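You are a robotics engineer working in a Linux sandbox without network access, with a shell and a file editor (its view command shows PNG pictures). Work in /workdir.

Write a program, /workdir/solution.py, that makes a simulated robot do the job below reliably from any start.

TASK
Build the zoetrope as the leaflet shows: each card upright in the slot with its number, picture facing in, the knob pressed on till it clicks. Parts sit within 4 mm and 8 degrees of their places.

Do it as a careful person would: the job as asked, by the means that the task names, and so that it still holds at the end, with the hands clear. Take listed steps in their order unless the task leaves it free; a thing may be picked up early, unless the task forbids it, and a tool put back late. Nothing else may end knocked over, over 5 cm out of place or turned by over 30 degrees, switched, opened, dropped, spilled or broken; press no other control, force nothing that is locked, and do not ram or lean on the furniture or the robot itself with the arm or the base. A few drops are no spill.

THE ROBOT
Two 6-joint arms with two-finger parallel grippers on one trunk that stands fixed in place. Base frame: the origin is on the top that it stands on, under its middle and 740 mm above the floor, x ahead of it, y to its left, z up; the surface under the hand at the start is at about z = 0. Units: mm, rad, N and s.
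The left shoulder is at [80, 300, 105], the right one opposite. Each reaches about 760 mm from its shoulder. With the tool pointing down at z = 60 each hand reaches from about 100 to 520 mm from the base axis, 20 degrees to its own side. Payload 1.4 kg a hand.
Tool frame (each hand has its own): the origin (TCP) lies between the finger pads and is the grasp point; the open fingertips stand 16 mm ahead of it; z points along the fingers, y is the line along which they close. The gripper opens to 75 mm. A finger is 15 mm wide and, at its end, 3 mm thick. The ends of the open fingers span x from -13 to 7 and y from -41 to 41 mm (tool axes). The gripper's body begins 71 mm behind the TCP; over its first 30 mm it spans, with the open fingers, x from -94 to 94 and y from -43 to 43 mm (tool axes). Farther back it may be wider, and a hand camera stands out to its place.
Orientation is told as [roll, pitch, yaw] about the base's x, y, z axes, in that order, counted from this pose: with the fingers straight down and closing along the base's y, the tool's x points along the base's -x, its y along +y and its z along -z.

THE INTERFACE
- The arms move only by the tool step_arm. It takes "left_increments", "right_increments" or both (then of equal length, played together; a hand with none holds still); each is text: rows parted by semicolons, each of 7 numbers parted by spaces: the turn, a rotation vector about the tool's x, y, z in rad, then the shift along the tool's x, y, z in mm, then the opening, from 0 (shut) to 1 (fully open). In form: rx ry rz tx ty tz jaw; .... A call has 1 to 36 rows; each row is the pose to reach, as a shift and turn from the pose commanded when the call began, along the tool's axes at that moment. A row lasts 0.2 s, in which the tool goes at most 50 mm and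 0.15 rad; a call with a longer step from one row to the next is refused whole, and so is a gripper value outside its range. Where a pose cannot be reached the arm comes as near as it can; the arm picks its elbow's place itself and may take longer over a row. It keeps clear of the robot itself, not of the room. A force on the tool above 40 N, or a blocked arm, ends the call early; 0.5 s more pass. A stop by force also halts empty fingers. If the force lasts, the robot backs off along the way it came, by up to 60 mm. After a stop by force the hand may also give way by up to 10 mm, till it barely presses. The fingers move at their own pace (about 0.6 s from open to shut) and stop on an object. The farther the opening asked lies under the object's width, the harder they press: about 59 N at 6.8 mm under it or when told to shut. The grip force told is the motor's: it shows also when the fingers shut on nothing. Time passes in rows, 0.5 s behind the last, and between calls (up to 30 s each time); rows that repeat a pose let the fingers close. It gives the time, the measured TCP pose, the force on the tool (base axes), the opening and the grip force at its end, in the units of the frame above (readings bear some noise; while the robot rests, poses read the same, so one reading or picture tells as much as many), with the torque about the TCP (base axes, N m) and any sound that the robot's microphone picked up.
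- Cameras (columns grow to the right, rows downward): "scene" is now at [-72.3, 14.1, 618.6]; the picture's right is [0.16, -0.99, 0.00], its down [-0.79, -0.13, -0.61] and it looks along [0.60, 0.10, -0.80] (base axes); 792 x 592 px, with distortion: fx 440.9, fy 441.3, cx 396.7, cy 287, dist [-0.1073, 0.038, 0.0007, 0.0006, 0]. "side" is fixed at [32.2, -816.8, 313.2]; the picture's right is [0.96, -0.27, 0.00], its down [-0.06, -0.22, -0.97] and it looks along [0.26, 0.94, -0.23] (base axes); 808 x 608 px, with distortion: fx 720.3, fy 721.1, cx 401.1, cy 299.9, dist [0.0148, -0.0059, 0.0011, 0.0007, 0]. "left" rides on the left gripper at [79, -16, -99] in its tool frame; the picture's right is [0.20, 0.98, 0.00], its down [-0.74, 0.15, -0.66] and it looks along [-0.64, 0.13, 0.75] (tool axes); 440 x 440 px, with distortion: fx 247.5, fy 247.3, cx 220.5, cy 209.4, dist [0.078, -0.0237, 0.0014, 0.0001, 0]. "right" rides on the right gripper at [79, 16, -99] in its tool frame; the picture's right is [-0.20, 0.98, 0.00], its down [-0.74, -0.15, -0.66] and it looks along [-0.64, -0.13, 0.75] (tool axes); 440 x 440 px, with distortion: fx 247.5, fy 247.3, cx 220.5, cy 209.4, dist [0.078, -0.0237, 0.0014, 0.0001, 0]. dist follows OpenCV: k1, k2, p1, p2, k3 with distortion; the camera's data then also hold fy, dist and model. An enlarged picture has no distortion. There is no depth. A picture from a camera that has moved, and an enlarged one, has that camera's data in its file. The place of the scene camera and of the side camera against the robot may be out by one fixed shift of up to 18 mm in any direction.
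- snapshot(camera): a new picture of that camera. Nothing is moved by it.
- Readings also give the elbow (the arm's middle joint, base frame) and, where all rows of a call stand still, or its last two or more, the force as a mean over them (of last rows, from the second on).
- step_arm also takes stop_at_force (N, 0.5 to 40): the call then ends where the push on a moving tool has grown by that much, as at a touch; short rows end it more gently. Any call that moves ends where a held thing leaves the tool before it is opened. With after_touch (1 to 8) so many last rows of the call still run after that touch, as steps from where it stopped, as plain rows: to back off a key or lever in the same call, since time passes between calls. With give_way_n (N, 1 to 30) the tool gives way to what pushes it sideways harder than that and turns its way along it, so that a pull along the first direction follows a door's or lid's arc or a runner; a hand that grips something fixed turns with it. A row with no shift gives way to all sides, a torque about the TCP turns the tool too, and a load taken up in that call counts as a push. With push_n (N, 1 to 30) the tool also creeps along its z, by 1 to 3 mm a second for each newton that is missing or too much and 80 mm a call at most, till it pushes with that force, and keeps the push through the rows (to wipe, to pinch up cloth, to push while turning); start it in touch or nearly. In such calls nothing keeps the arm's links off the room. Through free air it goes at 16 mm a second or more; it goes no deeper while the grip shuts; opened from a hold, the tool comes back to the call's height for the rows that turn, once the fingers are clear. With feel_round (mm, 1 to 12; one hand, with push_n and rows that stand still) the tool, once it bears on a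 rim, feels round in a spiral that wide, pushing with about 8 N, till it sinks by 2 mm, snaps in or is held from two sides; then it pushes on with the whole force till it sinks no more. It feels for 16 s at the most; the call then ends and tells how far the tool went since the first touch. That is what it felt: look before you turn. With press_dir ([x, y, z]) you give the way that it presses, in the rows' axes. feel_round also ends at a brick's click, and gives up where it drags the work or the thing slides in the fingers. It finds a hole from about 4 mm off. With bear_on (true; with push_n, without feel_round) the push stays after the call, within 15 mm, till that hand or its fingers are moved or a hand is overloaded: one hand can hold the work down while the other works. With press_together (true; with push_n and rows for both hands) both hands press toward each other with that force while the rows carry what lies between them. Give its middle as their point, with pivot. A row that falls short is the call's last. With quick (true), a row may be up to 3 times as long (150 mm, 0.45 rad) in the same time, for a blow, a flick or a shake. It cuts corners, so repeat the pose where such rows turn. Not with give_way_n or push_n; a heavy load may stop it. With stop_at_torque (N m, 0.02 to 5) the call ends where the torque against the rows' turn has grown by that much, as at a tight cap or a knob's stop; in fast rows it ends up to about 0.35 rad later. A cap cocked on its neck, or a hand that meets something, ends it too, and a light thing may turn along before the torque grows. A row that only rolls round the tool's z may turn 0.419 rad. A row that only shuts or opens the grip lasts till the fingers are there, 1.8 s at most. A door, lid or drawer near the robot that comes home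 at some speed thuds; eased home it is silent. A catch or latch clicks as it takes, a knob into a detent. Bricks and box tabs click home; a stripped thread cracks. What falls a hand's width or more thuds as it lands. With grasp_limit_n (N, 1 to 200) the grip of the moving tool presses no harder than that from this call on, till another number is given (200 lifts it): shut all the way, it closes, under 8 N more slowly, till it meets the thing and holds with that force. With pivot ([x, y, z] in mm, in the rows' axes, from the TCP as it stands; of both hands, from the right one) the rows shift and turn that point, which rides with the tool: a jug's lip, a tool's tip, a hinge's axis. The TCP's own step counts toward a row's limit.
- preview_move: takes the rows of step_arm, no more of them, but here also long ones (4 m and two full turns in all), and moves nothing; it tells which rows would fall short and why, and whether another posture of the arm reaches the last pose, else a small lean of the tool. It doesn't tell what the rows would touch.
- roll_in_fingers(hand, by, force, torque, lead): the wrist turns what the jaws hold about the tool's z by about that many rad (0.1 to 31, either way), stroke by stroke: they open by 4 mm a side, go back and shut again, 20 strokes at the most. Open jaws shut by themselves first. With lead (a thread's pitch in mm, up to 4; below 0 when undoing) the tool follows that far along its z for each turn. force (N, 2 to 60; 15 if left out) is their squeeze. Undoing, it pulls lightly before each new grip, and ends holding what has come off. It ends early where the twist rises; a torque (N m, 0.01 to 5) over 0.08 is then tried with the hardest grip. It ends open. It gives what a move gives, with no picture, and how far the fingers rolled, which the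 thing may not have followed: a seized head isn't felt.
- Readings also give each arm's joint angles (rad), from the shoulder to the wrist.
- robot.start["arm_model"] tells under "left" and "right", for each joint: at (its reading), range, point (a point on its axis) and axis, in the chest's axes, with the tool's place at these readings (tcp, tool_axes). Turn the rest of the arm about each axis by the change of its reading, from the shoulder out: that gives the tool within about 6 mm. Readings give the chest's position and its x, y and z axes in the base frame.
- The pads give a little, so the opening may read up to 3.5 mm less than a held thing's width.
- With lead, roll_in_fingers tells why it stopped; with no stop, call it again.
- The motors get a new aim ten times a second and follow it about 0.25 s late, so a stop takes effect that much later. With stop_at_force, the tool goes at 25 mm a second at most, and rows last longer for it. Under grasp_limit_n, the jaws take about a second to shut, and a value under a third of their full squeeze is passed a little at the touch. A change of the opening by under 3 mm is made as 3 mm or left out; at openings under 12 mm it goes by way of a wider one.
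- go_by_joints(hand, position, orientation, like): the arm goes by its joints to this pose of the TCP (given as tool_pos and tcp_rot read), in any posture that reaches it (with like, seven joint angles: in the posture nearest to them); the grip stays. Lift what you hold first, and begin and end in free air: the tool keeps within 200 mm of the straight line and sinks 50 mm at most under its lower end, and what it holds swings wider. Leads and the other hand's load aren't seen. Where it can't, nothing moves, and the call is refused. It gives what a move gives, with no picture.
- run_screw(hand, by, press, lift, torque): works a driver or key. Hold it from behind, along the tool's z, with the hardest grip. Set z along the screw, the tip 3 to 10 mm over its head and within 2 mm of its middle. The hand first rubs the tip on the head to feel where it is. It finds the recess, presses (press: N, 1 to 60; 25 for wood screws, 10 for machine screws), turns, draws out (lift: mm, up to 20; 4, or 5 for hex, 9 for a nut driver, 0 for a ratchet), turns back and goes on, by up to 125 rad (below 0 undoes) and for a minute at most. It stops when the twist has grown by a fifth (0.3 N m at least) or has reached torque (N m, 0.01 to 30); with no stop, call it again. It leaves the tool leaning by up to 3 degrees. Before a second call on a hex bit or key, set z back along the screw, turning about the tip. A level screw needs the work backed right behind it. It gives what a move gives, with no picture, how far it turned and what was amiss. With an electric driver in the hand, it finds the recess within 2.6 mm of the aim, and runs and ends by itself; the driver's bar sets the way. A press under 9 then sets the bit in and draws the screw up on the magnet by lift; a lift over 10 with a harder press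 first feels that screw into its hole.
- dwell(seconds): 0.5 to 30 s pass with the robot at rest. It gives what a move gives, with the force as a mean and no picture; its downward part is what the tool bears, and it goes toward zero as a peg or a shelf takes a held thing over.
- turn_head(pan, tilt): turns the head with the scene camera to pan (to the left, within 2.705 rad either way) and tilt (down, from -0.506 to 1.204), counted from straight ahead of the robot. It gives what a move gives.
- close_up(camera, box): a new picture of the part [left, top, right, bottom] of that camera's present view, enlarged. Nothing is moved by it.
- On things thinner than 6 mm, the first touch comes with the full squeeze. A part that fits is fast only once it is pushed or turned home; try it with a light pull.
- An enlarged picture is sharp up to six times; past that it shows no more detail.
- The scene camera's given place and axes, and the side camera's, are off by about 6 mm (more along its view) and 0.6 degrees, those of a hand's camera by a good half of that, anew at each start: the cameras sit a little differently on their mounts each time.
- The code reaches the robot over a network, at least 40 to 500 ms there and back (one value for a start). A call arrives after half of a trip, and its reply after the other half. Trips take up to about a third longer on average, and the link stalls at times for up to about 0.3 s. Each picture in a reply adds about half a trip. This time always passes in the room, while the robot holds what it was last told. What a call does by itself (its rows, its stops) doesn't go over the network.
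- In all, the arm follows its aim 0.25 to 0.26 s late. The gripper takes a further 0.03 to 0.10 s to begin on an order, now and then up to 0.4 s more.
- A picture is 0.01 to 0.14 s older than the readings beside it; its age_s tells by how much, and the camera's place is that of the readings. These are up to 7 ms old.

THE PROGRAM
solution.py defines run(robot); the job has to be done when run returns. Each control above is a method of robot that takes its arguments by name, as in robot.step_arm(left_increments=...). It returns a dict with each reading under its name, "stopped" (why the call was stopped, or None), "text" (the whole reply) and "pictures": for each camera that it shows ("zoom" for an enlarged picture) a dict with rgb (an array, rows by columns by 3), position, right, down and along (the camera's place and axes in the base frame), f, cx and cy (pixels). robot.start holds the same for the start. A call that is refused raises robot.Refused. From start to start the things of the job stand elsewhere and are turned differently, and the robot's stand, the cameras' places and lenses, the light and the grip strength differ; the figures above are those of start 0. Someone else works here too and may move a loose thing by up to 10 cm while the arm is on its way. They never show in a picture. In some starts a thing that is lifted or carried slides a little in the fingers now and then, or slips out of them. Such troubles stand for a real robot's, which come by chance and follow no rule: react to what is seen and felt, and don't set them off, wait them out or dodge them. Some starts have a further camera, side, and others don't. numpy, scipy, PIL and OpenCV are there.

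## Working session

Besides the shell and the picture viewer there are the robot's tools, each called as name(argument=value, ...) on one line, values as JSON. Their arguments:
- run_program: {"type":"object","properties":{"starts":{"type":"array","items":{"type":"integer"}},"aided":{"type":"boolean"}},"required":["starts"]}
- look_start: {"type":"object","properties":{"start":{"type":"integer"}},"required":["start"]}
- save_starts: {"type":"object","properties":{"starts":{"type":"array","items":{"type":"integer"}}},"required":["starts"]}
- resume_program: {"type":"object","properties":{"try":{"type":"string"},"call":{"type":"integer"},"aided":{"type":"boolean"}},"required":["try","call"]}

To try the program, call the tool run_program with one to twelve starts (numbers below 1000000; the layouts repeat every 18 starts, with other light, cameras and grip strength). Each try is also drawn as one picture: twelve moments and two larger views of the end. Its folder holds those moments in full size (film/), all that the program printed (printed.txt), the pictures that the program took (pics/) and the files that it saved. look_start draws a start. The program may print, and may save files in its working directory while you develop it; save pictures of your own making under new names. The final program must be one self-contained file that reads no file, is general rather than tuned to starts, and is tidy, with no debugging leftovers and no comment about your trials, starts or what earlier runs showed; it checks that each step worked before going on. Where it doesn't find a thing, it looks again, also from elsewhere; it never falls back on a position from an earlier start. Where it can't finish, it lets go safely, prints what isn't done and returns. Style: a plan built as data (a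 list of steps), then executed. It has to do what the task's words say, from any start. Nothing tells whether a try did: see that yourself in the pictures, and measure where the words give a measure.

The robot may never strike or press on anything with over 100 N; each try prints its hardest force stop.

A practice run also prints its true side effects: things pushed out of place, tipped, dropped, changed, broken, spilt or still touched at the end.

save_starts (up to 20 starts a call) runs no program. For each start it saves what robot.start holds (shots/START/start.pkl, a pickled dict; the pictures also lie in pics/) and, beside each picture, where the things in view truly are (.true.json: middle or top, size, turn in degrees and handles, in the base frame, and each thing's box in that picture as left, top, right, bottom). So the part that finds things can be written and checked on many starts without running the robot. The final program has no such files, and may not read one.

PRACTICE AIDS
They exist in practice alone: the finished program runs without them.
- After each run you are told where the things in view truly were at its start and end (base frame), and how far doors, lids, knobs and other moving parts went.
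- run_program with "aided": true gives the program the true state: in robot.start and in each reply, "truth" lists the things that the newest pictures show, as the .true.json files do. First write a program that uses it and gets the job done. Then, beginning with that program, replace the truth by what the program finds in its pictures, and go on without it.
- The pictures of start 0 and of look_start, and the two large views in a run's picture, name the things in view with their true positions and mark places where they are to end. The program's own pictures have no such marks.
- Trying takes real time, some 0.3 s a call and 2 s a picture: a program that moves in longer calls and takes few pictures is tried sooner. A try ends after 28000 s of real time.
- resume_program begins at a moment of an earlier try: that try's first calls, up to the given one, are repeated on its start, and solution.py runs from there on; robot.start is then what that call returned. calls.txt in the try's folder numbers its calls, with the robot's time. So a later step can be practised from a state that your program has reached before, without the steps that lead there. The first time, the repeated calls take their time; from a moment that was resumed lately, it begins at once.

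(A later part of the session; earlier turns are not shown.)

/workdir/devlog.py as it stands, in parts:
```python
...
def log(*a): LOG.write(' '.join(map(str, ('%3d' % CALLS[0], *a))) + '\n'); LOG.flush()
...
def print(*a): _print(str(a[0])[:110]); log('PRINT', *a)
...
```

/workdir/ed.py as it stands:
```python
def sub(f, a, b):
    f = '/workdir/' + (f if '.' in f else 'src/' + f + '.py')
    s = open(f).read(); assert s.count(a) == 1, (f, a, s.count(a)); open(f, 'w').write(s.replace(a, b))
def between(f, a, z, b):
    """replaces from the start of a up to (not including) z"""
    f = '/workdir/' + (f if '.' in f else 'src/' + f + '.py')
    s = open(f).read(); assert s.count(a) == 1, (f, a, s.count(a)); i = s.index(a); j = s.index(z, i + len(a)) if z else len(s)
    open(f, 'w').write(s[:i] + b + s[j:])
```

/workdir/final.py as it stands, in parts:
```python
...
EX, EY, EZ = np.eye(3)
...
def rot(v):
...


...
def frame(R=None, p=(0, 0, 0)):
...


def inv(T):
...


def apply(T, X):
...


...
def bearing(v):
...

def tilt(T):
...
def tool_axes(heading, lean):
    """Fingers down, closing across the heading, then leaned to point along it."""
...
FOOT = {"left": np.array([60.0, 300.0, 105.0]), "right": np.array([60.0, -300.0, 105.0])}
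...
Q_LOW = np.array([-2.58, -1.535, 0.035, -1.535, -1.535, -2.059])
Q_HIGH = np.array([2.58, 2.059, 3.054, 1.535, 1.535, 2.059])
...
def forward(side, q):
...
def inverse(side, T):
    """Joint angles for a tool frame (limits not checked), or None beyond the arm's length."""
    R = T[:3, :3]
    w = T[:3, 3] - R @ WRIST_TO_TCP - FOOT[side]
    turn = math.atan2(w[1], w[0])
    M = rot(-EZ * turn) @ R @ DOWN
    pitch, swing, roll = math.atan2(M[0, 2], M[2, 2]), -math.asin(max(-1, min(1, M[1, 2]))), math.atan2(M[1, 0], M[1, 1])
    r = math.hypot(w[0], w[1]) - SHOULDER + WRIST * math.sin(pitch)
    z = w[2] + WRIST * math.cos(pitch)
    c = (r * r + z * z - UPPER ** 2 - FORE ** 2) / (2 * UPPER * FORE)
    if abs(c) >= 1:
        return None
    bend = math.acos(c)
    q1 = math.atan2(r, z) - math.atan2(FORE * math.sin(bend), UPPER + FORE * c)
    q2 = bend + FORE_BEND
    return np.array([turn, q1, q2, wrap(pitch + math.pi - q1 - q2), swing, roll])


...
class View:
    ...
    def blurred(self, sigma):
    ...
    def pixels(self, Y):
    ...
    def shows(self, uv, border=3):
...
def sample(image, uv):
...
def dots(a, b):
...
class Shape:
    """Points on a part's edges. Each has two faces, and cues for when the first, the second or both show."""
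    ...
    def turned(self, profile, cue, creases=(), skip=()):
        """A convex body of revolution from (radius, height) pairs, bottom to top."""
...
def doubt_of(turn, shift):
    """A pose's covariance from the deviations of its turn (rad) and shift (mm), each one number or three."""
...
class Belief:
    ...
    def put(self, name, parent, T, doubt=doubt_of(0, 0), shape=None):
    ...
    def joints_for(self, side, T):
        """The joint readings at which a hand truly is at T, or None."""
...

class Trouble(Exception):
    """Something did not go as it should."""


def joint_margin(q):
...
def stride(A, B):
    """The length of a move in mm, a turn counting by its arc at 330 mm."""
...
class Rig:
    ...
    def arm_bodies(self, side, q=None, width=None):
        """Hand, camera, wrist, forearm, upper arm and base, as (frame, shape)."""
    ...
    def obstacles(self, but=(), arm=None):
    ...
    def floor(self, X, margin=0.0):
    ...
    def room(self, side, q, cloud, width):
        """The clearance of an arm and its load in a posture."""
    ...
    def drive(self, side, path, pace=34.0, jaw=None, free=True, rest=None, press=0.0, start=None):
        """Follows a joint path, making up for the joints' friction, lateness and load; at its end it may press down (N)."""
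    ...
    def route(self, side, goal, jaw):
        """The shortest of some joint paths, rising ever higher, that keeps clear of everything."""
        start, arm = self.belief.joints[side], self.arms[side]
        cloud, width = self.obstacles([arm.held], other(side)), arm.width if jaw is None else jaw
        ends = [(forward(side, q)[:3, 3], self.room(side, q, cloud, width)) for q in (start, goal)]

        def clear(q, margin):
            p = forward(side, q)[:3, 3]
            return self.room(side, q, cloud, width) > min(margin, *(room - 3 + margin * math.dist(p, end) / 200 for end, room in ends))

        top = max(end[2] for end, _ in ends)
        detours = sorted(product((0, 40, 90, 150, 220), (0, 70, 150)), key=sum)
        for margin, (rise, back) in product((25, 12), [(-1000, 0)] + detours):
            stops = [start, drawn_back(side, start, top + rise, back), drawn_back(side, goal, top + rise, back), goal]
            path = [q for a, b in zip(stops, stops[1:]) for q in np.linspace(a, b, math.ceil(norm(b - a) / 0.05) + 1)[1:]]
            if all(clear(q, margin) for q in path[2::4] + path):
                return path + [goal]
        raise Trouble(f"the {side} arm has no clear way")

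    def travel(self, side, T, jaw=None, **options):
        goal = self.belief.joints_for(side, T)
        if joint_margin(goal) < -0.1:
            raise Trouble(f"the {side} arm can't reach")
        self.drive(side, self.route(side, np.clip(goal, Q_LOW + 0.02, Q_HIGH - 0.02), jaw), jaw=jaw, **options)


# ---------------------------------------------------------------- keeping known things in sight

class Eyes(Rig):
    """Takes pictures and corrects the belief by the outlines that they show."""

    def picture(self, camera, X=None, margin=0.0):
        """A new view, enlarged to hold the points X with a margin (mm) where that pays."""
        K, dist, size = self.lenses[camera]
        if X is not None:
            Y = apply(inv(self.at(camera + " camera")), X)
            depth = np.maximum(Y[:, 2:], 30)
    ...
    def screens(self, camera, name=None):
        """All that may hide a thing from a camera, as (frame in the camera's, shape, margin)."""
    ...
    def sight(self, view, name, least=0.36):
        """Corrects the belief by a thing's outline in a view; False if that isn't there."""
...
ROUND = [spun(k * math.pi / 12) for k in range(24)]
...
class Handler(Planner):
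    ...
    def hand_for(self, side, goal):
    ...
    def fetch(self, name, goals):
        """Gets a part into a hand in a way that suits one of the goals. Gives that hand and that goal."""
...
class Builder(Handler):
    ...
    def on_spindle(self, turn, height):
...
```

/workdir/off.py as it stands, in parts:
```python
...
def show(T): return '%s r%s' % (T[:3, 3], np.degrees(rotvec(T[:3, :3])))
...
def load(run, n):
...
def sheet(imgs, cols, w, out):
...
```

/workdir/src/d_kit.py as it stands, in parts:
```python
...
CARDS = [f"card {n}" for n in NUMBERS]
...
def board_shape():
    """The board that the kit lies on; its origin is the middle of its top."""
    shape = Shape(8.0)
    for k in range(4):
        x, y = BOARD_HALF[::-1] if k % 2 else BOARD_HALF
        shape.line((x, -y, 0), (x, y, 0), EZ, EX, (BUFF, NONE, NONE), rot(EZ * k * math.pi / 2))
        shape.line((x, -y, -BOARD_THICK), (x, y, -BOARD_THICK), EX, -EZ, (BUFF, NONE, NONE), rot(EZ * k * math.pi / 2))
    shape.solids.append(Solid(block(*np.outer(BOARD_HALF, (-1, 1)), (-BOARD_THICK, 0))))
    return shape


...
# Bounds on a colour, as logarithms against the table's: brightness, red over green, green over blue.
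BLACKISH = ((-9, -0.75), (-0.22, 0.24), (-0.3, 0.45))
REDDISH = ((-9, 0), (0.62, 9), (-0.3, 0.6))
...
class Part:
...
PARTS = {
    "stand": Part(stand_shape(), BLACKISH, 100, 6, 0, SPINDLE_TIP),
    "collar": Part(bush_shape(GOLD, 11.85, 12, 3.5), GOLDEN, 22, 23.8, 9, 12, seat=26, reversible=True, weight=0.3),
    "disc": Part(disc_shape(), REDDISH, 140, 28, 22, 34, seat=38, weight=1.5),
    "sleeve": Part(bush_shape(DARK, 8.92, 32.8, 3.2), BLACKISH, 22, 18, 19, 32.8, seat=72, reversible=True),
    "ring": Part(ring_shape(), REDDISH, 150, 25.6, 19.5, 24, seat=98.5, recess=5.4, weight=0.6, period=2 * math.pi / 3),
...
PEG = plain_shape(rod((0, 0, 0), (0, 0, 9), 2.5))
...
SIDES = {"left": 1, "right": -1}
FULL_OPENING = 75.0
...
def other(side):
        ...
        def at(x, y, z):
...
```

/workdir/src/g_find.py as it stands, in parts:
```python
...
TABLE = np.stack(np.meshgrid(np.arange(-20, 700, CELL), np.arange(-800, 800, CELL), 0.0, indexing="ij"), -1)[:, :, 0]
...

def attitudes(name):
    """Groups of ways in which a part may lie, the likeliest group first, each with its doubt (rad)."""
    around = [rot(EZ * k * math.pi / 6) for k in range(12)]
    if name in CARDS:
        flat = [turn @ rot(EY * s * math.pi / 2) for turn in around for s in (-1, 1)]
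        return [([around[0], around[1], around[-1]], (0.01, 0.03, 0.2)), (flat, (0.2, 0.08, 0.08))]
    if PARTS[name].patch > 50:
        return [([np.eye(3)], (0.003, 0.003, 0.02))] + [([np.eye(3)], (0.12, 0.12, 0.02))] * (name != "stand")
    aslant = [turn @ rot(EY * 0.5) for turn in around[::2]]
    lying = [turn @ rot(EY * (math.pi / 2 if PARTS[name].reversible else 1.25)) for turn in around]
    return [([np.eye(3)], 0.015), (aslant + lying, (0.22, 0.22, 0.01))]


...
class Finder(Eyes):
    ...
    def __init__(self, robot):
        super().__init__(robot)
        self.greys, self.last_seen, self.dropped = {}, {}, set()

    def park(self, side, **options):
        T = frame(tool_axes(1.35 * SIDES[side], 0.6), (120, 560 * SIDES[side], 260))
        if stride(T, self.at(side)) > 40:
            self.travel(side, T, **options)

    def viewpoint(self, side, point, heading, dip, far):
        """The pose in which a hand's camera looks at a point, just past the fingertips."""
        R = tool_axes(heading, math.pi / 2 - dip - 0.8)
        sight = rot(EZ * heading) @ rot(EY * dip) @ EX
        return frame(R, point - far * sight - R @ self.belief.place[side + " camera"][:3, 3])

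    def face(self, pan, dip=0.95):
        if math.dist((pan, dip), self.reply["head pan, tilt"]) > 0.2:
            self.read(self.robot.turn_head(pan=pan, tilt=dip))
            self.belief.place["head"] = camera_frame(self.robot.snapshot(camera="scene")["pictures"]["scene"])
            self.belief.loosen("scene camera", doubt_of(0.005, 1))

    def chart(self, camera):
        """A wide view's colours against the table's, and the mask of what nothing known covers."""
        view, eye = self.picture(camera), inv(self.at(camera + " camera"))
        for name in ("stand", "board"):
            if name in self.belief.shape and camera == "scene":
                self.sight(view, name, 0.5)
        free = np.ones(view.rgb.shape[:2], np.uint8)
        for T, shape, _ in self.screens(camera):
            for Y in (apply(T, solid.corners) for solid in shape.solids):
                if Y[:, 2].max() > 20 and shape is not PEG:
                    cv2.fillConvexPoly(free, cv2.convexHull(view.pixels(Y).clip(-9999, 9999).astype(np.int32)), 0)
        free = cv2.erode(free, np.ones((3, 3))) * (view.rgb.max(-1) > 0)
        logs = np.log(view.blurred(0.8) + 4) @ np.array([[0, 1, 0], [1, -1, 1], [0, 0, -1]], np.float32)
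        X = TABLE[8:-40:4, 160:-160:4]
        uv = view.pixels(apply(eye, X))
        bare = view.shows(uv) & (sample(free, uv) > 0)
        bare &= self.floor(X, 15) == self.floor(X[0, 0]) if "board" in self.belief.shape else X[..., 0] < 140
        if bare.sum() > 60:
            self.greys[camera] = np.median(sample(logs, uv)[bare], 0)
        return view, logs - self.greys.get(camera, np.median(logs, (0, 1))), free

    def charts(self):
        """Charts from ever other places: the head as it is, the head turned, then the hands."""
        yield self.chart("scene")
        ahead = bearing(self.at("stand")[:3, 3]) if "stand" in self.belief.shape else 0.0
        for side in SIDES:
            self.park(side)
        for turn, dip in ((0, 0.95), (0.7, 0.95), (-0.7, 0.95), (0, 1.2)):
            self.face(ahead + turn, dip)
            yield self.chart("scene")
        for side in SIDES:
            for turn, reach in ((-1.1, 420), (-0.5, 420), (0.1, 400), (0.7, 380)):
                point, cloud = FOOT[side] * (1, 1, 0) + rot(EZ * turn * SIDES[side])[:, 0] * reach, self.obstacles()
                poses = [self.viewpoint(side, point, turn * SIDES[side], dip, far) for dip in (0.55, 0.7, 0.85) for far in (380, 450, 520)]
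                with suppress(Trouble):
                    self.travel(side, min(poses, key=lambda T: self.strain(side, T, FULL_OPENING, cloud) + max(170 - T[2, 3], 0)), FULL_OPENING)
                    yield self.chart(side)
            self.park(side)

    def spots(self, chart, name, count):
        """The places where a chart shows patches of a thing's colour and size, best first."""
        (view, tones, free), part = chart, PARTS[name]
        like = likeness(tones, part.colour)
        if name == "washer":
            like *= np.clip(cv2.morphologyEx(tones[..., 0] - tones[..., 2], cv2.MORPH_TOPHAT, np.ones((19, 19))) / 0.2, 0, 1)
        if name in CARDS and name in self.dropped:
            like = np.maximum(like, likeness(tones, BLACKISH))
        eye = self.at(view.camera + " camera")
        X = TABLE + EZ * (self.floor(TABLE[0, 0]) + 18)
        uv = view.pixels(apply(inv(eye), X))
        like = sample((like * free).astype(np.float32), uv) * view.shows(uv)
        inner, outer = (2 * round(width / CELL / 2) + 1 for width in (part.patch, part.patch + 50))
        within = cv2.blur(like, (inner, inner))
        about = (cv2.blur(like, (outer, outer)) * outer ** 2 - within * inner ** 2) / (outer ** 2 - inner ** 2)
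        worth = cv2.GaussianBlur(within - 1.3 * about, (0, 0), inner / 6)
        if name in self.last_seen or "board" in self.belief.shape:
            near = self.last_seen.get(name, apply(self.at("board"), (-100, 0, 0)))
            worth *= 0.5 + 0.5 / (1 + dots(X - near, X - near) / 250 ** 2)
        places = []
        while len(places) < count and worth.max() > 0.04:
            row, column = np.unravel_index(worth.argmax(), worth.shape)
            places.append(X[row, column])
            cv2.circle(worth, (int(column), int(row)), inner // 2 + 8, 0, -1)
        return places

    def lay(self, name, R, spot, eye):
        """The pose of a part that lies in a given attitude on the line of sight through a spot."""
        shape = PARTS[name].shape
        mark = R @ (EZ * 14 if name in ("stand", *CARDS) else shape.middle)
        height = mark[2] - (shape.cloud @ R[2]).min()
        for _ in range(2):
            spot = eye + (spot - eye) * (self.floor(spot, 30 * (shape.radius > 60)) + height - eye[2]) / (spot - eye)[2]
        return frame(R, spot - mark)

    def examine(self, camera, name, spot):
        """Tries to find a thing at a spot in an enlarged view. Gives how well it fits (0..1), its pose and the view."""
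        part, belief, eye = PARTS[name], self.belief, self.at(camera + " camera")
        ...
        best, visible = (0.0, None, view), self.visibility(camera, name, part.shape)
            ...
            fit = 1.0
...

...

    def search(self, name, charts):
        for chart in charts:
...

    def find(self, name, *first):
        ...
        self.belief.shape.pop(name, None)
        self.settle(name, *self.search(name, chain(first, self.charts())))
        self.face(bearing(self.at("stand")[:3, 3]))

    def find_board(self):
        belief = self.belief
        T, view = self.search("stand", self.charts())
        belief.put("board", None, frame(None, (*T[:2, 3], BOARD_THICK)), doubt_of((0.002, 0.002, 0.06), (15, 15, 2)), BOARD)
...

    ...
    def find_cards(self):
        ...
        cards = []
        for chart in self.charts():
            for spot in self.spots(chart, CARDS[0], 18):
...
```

View /workdir/v/m.png

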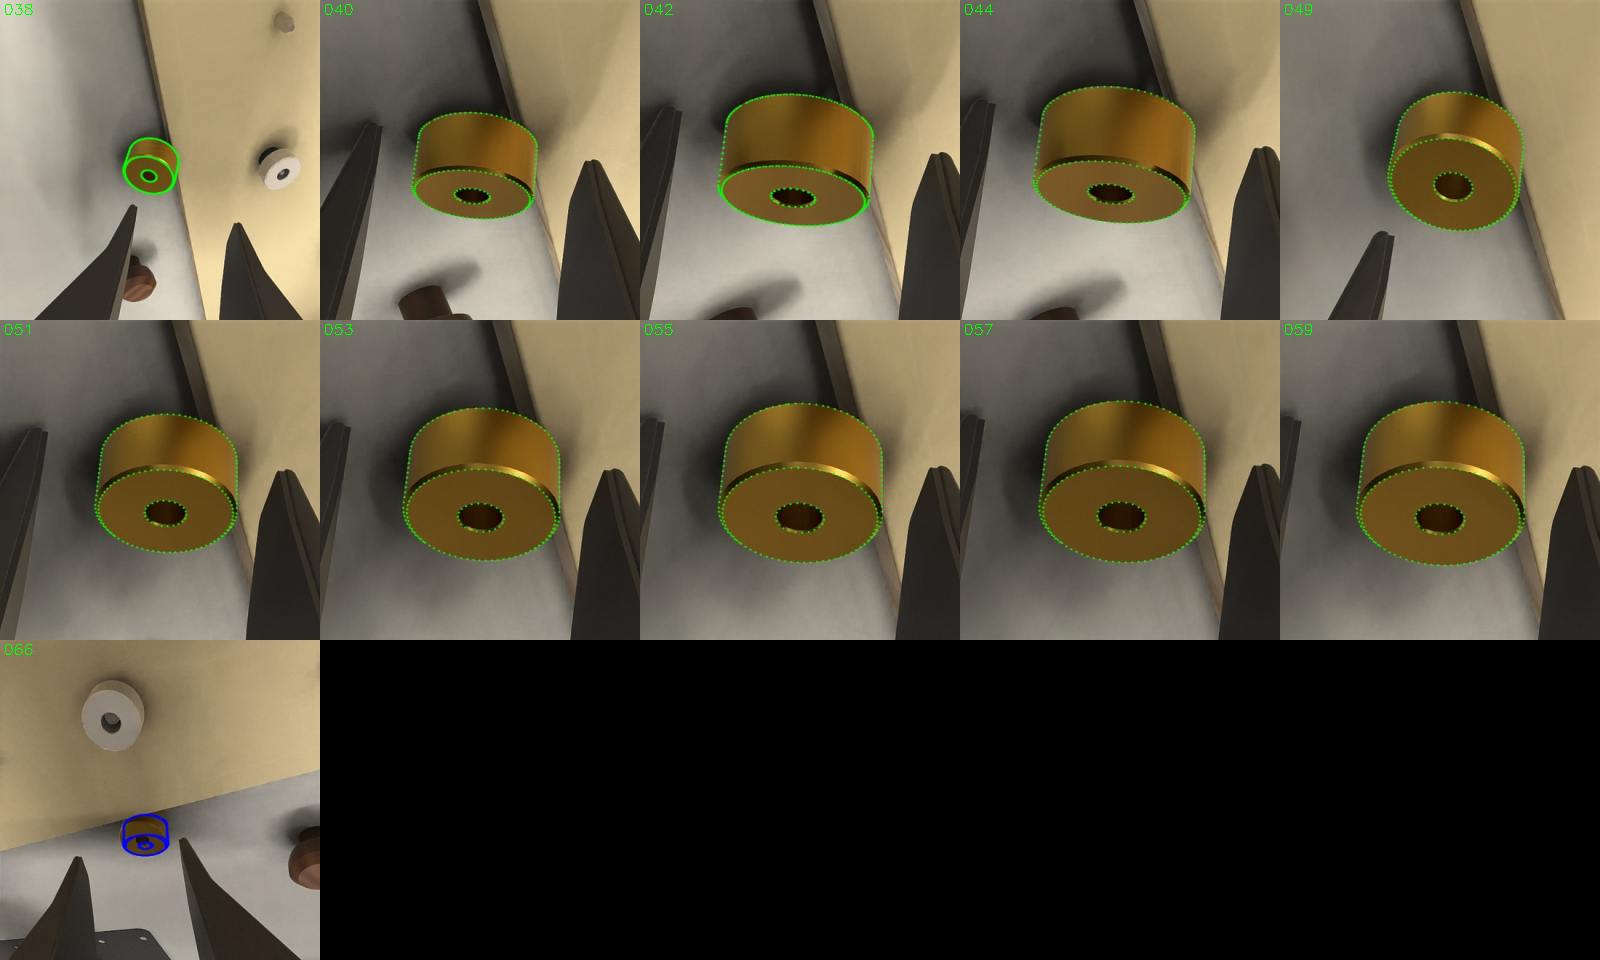

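```bash
cd /workdir && sed -n '/ 39 FOUND/,/ 79 PRINT/p' runs/014_start10/log.txt | cut -c1-110 | grep -v "drive\|stand\|board"; cat > t16.py <<'EOF'
from off import *
imgs = []
for run, lo, hi in (('014_start10', 40, 79), ('014_start6', 15, 63)):
    for f in sorted(glob.glob(f'runs/{run}/dbg/*.pkl')):
        n = int(f[-7:-4])
        if not lo <= n <= hi: continue
        s, v = load(run, n)
        if v.f[0] > 500 or (v.camera == 'scene' and not any(l.startswith('%3d   see scene stand' % n) for l in open(f'runs/{run}/log.txt'))): continue
        if v.camera == ('right' if run[-2:] == '10' else 'left'): continue
        s.picture = lambda *a, **k: v
        ch = s.chart(v.camera); im = (v.rgb[..., ::-1] * (0.5 + 0.5 * ch[2][..., None])).astype(np.uint8)
        cv2.putText(im, str(n), (3, 30), 0, 1, (0, 255, 0), 2); imgs.append(cv2.resize(im, (440, 360)))
sheet(imgs, 5, 340, 'v/m.png')
EOF
python3 t16.py
```

```text
 39 FOUND ring [443.2 415.3  21.6] tilt 0 yaw -91 top ring [ 8.2 -4.7 -0.4] 0 -90.0
 41   see+ scene collar score 0.21/0.18 n 173 sur 3.9 step [-1.6 -6.7 -5.1] [ 0.4 -0.  -0. ] 0.07s
 41   see+ scene collar score 0.36/0.16 n 153 sur 17.6 step [-16.8   2.2 -18.3] [-3.5  7.   1.9] 0.61s
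 43   see+ scene collar score 0.20/0.18 n 173 sur 3.8 step [-1.5 -6.5 -5.1] [ 0.4  0.1 -0. ] 0.05s
 43   see+ scene collar score 0.30/0.19 n 96 sur 1.6 step [ 2.7  0.5 -6.5] [ 3.5  3.2 -1.9] 0.55s
 45   see+ scene collar score 0.19/0.17 n 173 sur 3.7 step [-1.2 -5.6 -5.7] [ 0.3  0.1 -0. ] 0.05s
 45   see+ scene collar score 0.29/0.19 n 96 sur 1.9 step [ 6.7 -0.6 -4.2] [ 5.1  7.6 -2.8] 0.65s
 49   see+ scene collar score 0.20/0.17 n 172 sur 5.1 step [ -1.4 -12.5  -2.2] [-0.2  0.4 -0. ] 0.05s
 49   see+ scene collar score 0.50/0.25 n 151 sur 8.2 step [-11.    4.  -12.1] [-6.8  0.2  3.7] 0.52s
 50   see+ scene collar score 0.17/0.13 n 174 sur 3.5 step [-1.6 -9.9 -2.3] [-0.1  0.2  0. ] 0.06s
 50   see+ scene collar score 0.32/0.15 n 151 sur 7.5 step [ -7.9   0.3 -13.6] [ 4.2 10.3 -2.3] 0.49s
 51   see+ scene collar score 0.16/0.10 n 171 sur 1.5 step [ 1.6 -1.9 -4.3] [0.3 0.5 0. ] 0.05s
 51   see+ scene collar score 0.51/0.17 n 151 sur 6.5 step [ 3.7 -0.3  8.7] [-22.4   7.9  12.3] 0.58s
 58   see+ scene collar score 0.18/0.15 n 171 sur 1.2 step [-2.7 -9.5  2.7] [ 0.  -0.2  0. ] 0.09s
 58   see+ scene collar score 0.36/0.16 n 151 sur 3.3 step [-1.5 -2.6  3.6] [17.9 -3.6 -9.8] 0.46s
 59   see+ scene collar score 0.15/0.12 n 120 sur 6.8 step [ -5.1 -10.5  -4.2] [-0.2  1.  -0. ] 0.05s
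 59   see+ scene collar score 0.34/0.27 n 46 sur 12.3 step [-9.6  4.9 -2.2] [-31.2  12.   16.7] 0.40s
 60   see+ scene collar score 0.18/0.16 n 118 sur 1.2 step [-6.7 -3.6  3.4] [ 0.4 -0.2 -0. ] 0.06s
 60   see+ scene collar score 0.29/0.16 n 95 sur 8.6 step [ 5.7 16.1 -0.4] [ 0.7 12.  -0.4] 0.37s
 61   see+ scene collar score 0.18/0.16 n 170 sur 11.6 step [-18.3  -4.8  -3.2] [0.2 0.  0. ] 0.05s
 61   see+ scene collar score 0.29/0.29 n 172 sur 7.1 step [15.6  4.7 -2.6] [ 2.4  3.8 -1.3] 0.62s
 79 PRINT find the other parts: the collar is nowhere to be seen
```

View /workdir/v/m.png

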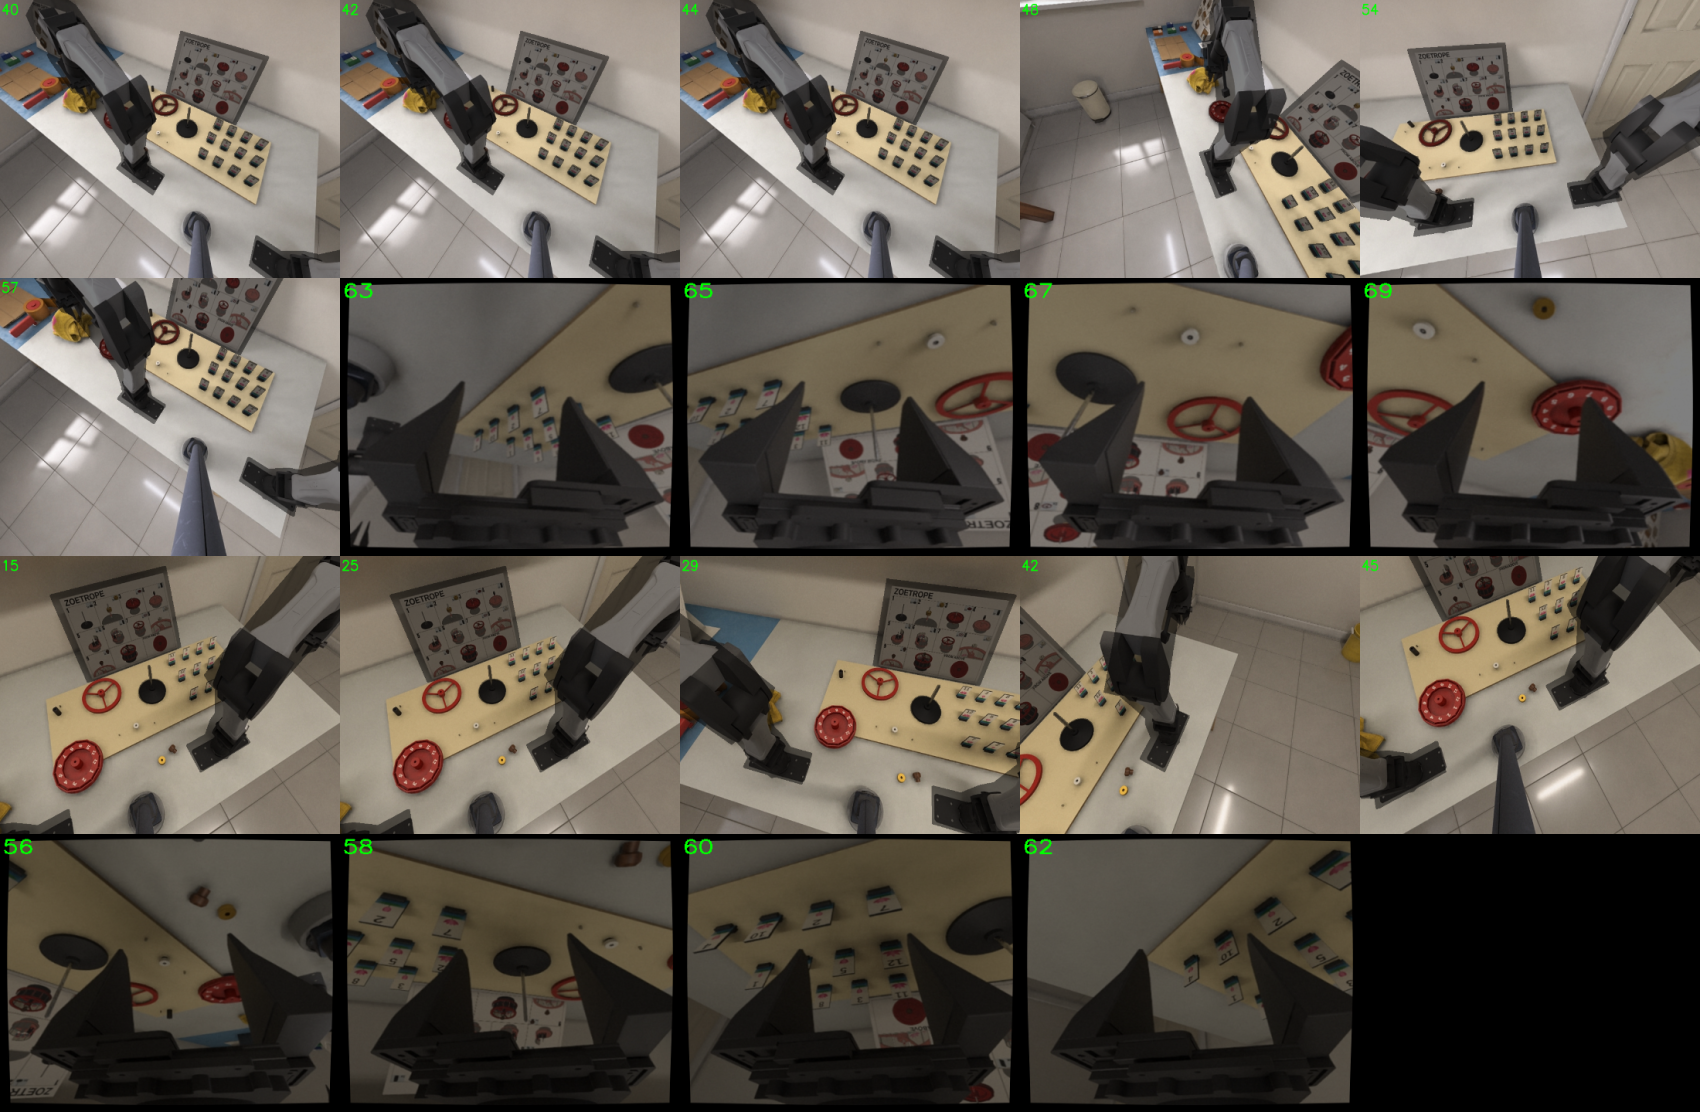

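```bash
cd /workdir && sed -n '/ 36 PICK/,/ 46 PRINT/p' runs/014_start11/log.txt | cut -c1-160; cat > t16.py <<'EOF'
from off import *
s, v = load('014_start11', 45)
T = s.hand_for('right', s.on_spindle(0, 160)); 
for side in SIDES: print(side, s.belief.joints[side], show(s.at(side)))
side, goal = s.fetch('collar', [s.on_spindle(bearing(t[:3, 0]), 160) for t in ROUND])
g = s.belief.joints_for(side, s.hand_for(side, goal)); print(g)
for q in np.linspace(s.belief.joints[side], g, 8):
    b = s.arm_bodies(side, q)[:4]
    print(forward(side, q)[:3, 3], '%.0f' % s.room(side, q, s.obstacles(['collar'], 'left'), 22), 'things %.0f' % s.room(side, q, s.obstacles(['collar']), 22))
EOF
python3 t16.py
```

```text
 36 PICK collar right cost 6.8 lean 40 at [202.6 206.9  15.1] q [ 1.3  0.6  1.6  0.3 -0.   0. ] to [352.1  19.4  35.5] [ 0.8  0.2  2.   0.2 -0.  -0. ]
 37  drive left by [ 206.7 -329.7  -74.7] short [1.2 0.5 0.1] dq [ 1.5 -1.5  1.6 -6.4  1.6  2.5] F [-1.8, -0.6, -0.3] w 74.9 5.2s
 39  drive right by [  81.2  758.4 -195.1] short [ 1.7 -0.2  0.6] dq [-1.8 -0.1 -1.5  0.6 -3.7  2.2] F [0.3, -1.7, 1.0] w 38.2 7.3s
 40   see right collar score 0.74/0.71 n 159 sur 3.9 step [ 7.9 25.5  2.9] [ 2.   1.8 -0.4] 0.08s
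 41  drive right by [ 10.9  23.3 -28.7] short [-0.2  0.7 -0.7] dq [ 0.4  4.4 -5.2  2.9  1.  -0.2] F [-0.7, -0.5, 2.7] w 38.2 2.7s
 42   see right collar score 0.82/0.79 n 154 sur 1.0 step [-1.3 -1.1  0.1] [ 0.4 -0.2  0.2] 0.02s
 43  grip right 0 -> 22.6 32.4
 44  drive right by [ 0.  -0.2 30.1] short [ 0.1 -0.3 -0. ] dq [-0.8  0.5 -1.7  3.2  1.2 -0.9] F [0.0, -0.1, -2.6] w 22.6 2.9s
 45   see right collar score 0.68/0.72 n 113 sur 2.0 step [ 1.2 -0.2  0.9] [0.4 0.  0.3] 0.04s
 45   see+ right collar score 0.68/0.72 n 113 sur 1.0 step [ 1.2 -0.2  0.9] [ 0.4 -0.   0.3] 0.08s
 45  in hand [-0.7 -1.8 -0.2] r[ 0.2 -0.   0.6]
 45 PRINT put the collar on the spindle: the right arm has no clear way
 46   see right collar score 0.70/0.74 n 113 sur 0.0 step [-0.  -0.1  0. ] [ 0.  -0.1  0. ] 0.03s
 46   see+ right collar score 0.70/0.73 n 113 sur 0.0 step [ 0.  -0.1  0. ] [ 0.  -0.1  0. ] 0.14s
 46 PRINT put the collar on the spindle: the right arm has no clear way
left [-0.2 -0.   1.6  1.4 -0.4 -1.2] [324.6 228.7 183.5] r[101.2 124.1 -22. ]
right [ 1.3  0.6  1.4  0.4  0.  -0. ] [205.6 209.1  62. ] r[-87.9 114.6  32.2]
[ 0.8  0.2  1.5  0.7 -0.  -0.1]
[210.2 223.7  66.5] 11 things 27
[240.4 202.7  86.7] 2 things 40
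[268.1 179.1 106.2] 1 things 40
[293.  153.2 125. ] -3 things 40
[315.1 125.2 143.1] 10 things 40
[334.   95.6 160.4] 11 things 33
[349.6  64.7 176.8] 17 things 17
[361.9  32.9 192.4] 16 things 16
```

```bash
cd /workdir && sed -n '/ 66 PRINT/,/ 88 PRINT/p' runs/014_start4/log.txt | cut -c1-130 | grep -v "TEXT\|drive" | head -22;  grep " 3[01]   see" runs/014_start4/log.txt; python3 - <<'EOF'
from off import *
ims = []
for n in (31, 73):
    im = cv2.imread('runs/014_start4/dbg/%03d.jpg' % n); s, v = load('014_start4', n)
    ims += [v.rgb[196:396, 296:496, ::-1], im[196:396, 296:496]]
sheet(ims, 4, 400, 'v/m.png')
EOF
```

```text
 66 PRINT put the collar on the spindle: the collar is not where it was
 68   see scene stand nothing
 68   see scene board score 0.74/0.42 n 80 sur 22.4 step [ 2.6  0.3 -1.8] [0.3 0.5 0.1] 0.03s
 72   see scene stand score 0.83/0.88 n 407 sur 11.1 step [ 1.9  0.1 -0.5] [-0.1 -0.3 -0. ] 0.04s
 72   see scene board score 0.81/0.80 n 241 sur 20.5 step [ 1.1 -0.1  0.8] [-0.1  0.  -0.2] 0.04s
 73   see+ scene collar score 0.86/0.86 n 189 sur 1.9 step [-4.9 -2.5  8. ] [-0.2 -0.8 -0. ] 0.03s
 73   see scene collar score 0.85/0.85 n 189 sur 0.0 step [-0.1 -0.1  0.4] [-0.2 -0.3  0. ] 0.02s
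 73 FOUND collar [187.8 163.   14. ] tilt 1 yaw 0 bearing collar [-1.2  3.   3. ] 28 60.0
 73 PICK collar right cost 7.4 lean 35 at [187.9 163.    8. ] q [ 1.4  0.5  1.6  0.5 -0.3 -0.5] to [363.2  30.   35.7] [0.8 0.3 1.
 77   see right collar score 0.74/0.74 n 166 sur 2.2 step [-4.9 10.8 -2.1] [ 3.4  1.5 -3.2] 0.02s
 79   see right collar score 0.79/0.78 n 157 sur 3.2 step [-0.1 -0.5 -2. ] [0.4 0.6 0. ] 0.01s
 81   see right collar score 0.80/0.79 n 159 sur 4.8 step [-0.2 -0.6 -0.4] [0.3 0.5 0.6] 0.02s
 83   see right collar score 0.79/0.78 n 158 sur 1.2 step [-0.  -0.1 -0.4] [0.2 0.2 0.1] 0.01s
 85   see right collar score 0.78/0.77 n 158 sur 0.7 step [-0.3  0.1  0. ] [ 0.2  0.1 -0.4] 0.01s
 87   see right collar score 0.77/0.75 n 157 sur 0.1 step [ 0.  -0.1  0. ] [ 0.1  0.1 -0. ] 0.01s
 88  grip right 0 -> 0.0 44.9
 88 PRINT put the collar on the spindle: the collar was missed
 30   see scene stand score 0.84/0.89 n 407 sur 0.6 step [ 0.3  0.1 -0.1] [-0.1 -0.1 -0. ] 0.04s
 30   see scene board score 0.81/0.81 n 244 sur 2.1 step [-0.3  0.1  0.9] [-0.1  0.2  0. ] 0.03s
 31   see+ scene collar score 0.49/0.48 n 189 sur 2.3 step [ 1.   2.3 -9. ] [-0.1 -0.9 -0. ] 0.03s
 31   see+ scene collar score 0.80/0.79 n 189 sur 1.6 step [ 2.4 -1.4  3.1] [12.3 -4.7 -6.7] 0.28s
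 31   see scene collar score 0.76/0.76 n 189 sur 0.5 step [ 0.4  0.4 -0.4] [ 0.4 -1.4  1.6] 0.02s
```

View /workdir/v/m.png

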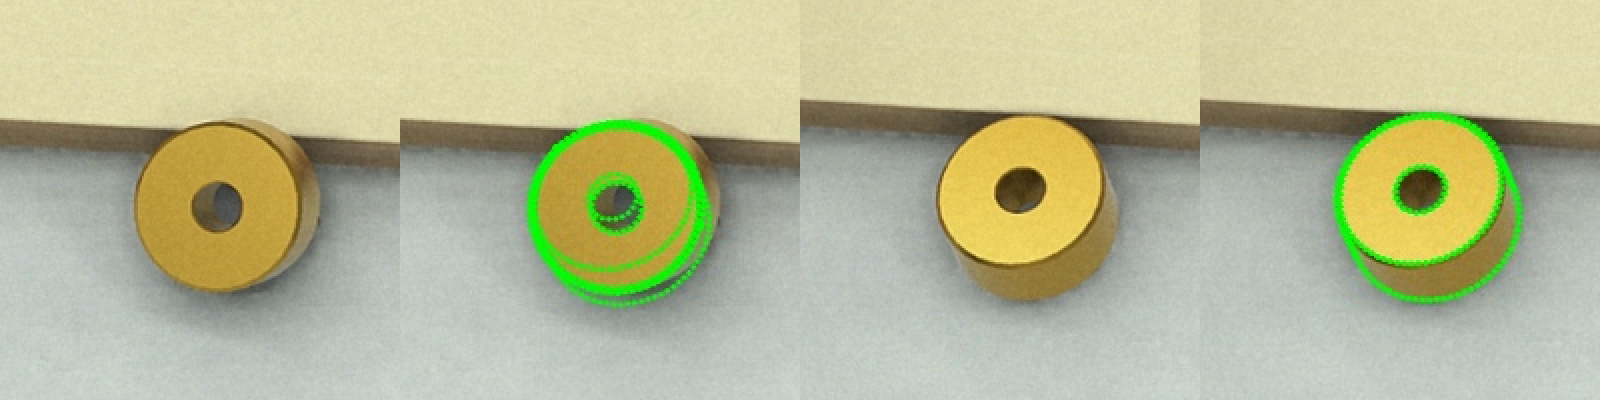

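```bash
cd /workdir && python3 - <<'EOF'
from ed import *
sub('d_kit', 'shape = Shape(8.0)', 'shape = Shape(4.0)')
sub('d_kit', 'BLACKISH = ', 'BOARD_TONE = np.array([0.13, 0.07, 0.2])\nBLACKISH = ')
between('g_find', '    def park(self', '    def viewpoint', '')
between('f_rig', '    def travel(self', None, '''    def travel(self, side, T, jaw=None, **options):
        goal = self.belief.joints_for(side, T)
        if joint_margin(goal) < -0.1:
            raise Trouble(f"the {side} arm can't reach")
        goal = np.clip(goal, Q_LOW + 0.02, Q_HIGH - 0.02)
        path = self.route(side, goal, jaw)
        if not path and T is not PARKED[side]:
            self.park(other(side))
            path = self.route(side, goal, jaw)
        if not path:
            raise Trouble(f"the {side} arm has no clear way")
        self.drive(side, path, jaw=jaw, **options)

    def park(self, side, **options):
        if stride(PARKED[side], self.at(side)) > 40:
            self.travel(side, PARKED[side], **options)
''')
sub('f_rig', '''        raise Trouble(f"the {side} arm has no clear way")

    def travel''', '''        return None

    def travel''')
sub('f_rig', '''class Trouble(''', '''PARKED = {side: frame(tool_axes(1.35 * s, 0.6), (120, 560 * s, 260)) for side, s in SIDES.items()}


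class Trouble(''')
sub('g_find', 'doubt_of(0.005, 1))', 'doubt_of(0.012, 3))')
between('g_find', '    def chart(self', '    def spots', '''    def chart(self, camera):
        """A wide view, its colours against the table's, and the mask of what nothing known covers."""
        view = self.picture(camera)
        for name in ("stand", "board"):
            if name in self.belief.shape:
                self.sight(view, name, 0.6)
        free = np.ones(view.rgb.shape[:2], np.uint8)
        for T, shape, _ in self.screens(camera):
            for Y in (apply(T, solid.corners) for solid in shape.solids):
                if Y[:, 2].max() > 20 and shape is not PEG:
                    cv2.fillConvexPoly(free, cv2.convexHull(view.pixels(Y[Y[:, 2] > 20]).astype(np.int32)), 0)
        free = cv2.erode(free * (view.rgb.max(-1) > 0), np.ones((3, 3)))
        logs = np.log(view.blurred(0.8) + 4) @ np.array([[0, 1, 0], [1, -1, 1], [0, 0, -1]], np.float32)
        X = TABLE[8:-60:4, 140:-140:4]
        uv = view.pixels(apply(inv(self.at(camera + " camera")), X))
        tones = sample(logs, uv) - BOARD_TONE * (self.floor(X) > self.floor(TABLE[0, 0]))[..., None]
        bare = view.shows(uv) & (sample(free, uv) > 0)
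        return view, logs - np.median(tones[bare] if bare.any() else logs.reshape(-1, 3), 0).astype(np.float32), free

    def vantages(self):
        """Poses in which a hand's camera overlooks the table, each with how well it sees the table's points."""
        cloud, X = self.obstacles(), TABLE[::8, ::8]
        for side, heading, roll in product(SIDES, np.linspace(-1.2, 1.2, 7), (0, -1.7, 1.7)):
            K, _, size = self.lenses[side]
            for reach, lean in ((200, 0.2), (330, 0.5)):
                T = frame(tool_axes(heading, lean) @ rot(EZ * roll), FOOT[side] + rot(EZ * heading) @ (reach, 0, 80))
                q = self.belief.joints_for(side, T)
                if joint_margin(q) > 0.05 and self.room(side, q, cloud, FULL_OPENING) > 30:
                    Y = apply(inv(T @ self.belief.place[side + " camera"]), X)
                    uv = (Y @ K.T)[..., :2] / np.maximum(Y[..., 2:], 1e-3) / size
                    yield side, T, ((uv > 0.1) & (uv < (0.9, 0.4))).all(-1) / (1 + (dots(Y, Y) / 450 ** 2) ** 2)

    def charts(self, near):
        """Charts from ever other places: the head, the head with the arms aside, the hands, and the head turned."""
        yield self.chart("scene")
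        for side in SIDES:
            self.park(side)
        self.face(bearing(near))
        view, _, free = chart = self.chart("scene")
        yield chart
        X, vantages = TABLE[::8, ::8], list(self.vantages())
        uv = view.pixels(apply(inv(self.at("scene camera")), X))
        wanted = nearness(X, near) ** 2 * (1 - 0.85 * view.shows(uv) * sample(free, uv))
        for _ in range(7 if vantages else 0):
            side, T, seen = max(vantages, key=lambda vantage: (vantage[2] * wanted).sum())
            wanted *= 1 - 0.95 * seen
            with suppress(Trouble):
                self.travel(side, T, FULL_OPENING)
                yield self.chart(side)
        for side in SIDES:
            self.park(side)
            self.face(0.7 * SIDES[side])
            yield self.chart("scene")

''')
sub('g_find', 'self.greys, self.last_seen, self.dropped = {}, {}, set()', 'self.last_seen, self.dropped = {}, set()')
sub('g_find', 'def attitudes', '''def nearness(X, point):
    return 1 / (1 + dots(X - point, X - point) / 250 ** 2)


def mark_of(name):
    """The middle of a part's coloured patch."""
    return EZ * 14 if name in ("stand", *CARDS) else PARTS[name].shape.middle


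def attitudes''')
between('g_find', '''        if name in self.last_seen or''', '        places = []', '''        worth *= 0.5 + 0.5 * nearness(X, self.expected(name))
''')
sub('g_find', '    def spots(', '''    def expected(self, name):
        """Where to begin looking for a thing."""
        if "board" not in self.belief.shape:
            return EX * 350
        return self.last_seen.get(name, apply(self.at("board"), (0, -250, 0) if name in CARDS else (-100, 150, 0)))

    def spots(''')
between('g_find', '''        shape = PARTS[name].shape
        mark = R @''', '    def examine', '''        X = (PARTS[name].shape.cloud - mark_of(name)) @ R.T
        low = X[:, 2].min()
        for level in (self.floor(spot, 1000), self.floor(spot, -1000)):
            spot = eye + (spot - eye) * (level - low - eye[2]) / (spot - eye)[2]
            if self.floor(spot + X[X[:, 2] < low + 1].mean(0)) == level:
                break
        return frame(R, spot - R @ mark_of(name))

''')
between('g_find', '''        shape = PARTS[name].shape
        X = apply(T, shape.cloud)''', '    def search', '''        shape, level, spot = PARTS[name].shape, tilt(T) < 0.06, apply(T, mark_of(name))
        T = self.lay(name, rot(EZ * bearing(T[:3, 0])) if level else T[:3, :3], spot, self.at(view.camera + " camera")[:3, 3])
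        sure = level and name != "washer" and self.floor(T[:3, 3], 12) == self.floor(T[:3, 3], -12)
        lean = 0.01 if level else 2 / shape.radius
        doubt = doubt_of((lean, lean + 0.02 * (name in CARDS), 0.05), (5, 5, 0.3 if sure else 5))
        self.belief.put(name, "board", inv(self.at("board")) @ T, doubt, shape)
        self.sight(view, name)

''')
sub('g_find', 'chain(first, self.charts())', 'chain(first, self.charts(self.expected(name)))')
sub('g_find', 'self.search("stand", self.charts())', 'self.search("stand", self.charts(self.expected("stand")))')
sub('g_find', 'for chart in self.charts():', 'for chart in self.charts(self.expected(CARDS[0])):')
EOF
sed -n '/def find_cards/,$p' src/g_find.py
```

```text
    def find_cards(self):
        """Finds the twelve cards and reads their numbers."""
        cards = []
        for chart in self.charts(self.expected(CARDS[0])):
            for spot in self.spots(chart, CARDS[0], 18):
                if len(cards) < 12 and all(math.dist(spot[:2], T[:2, 3]) > 25 for T, _, _ in cards):
                    score, T, view = self.examine(chart[0].camera, CARDS[0], spot)
                    fits = numeral_fits(view, inv(self.at(view.camera + " camera")) @ T) if score > 0.45 else [0]
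                    if max(fits) > 0.6:
                        cards.append((T, view, fits))
            if len(cards) == 12:
                break
        else:
            raise Trouble(f"only {len(cards)} cards are to be seen")
        for (T, view, _), k in zip(cards, linear_sum_assignment([fits for _, _, fits in cards], maximize=True)[1]):
            self.settle(CARDS[k], T, view)
            self.belief.put(f"holder {k}", "board", self.belief.place[CARDS[k]], shape=HOLDER)
```

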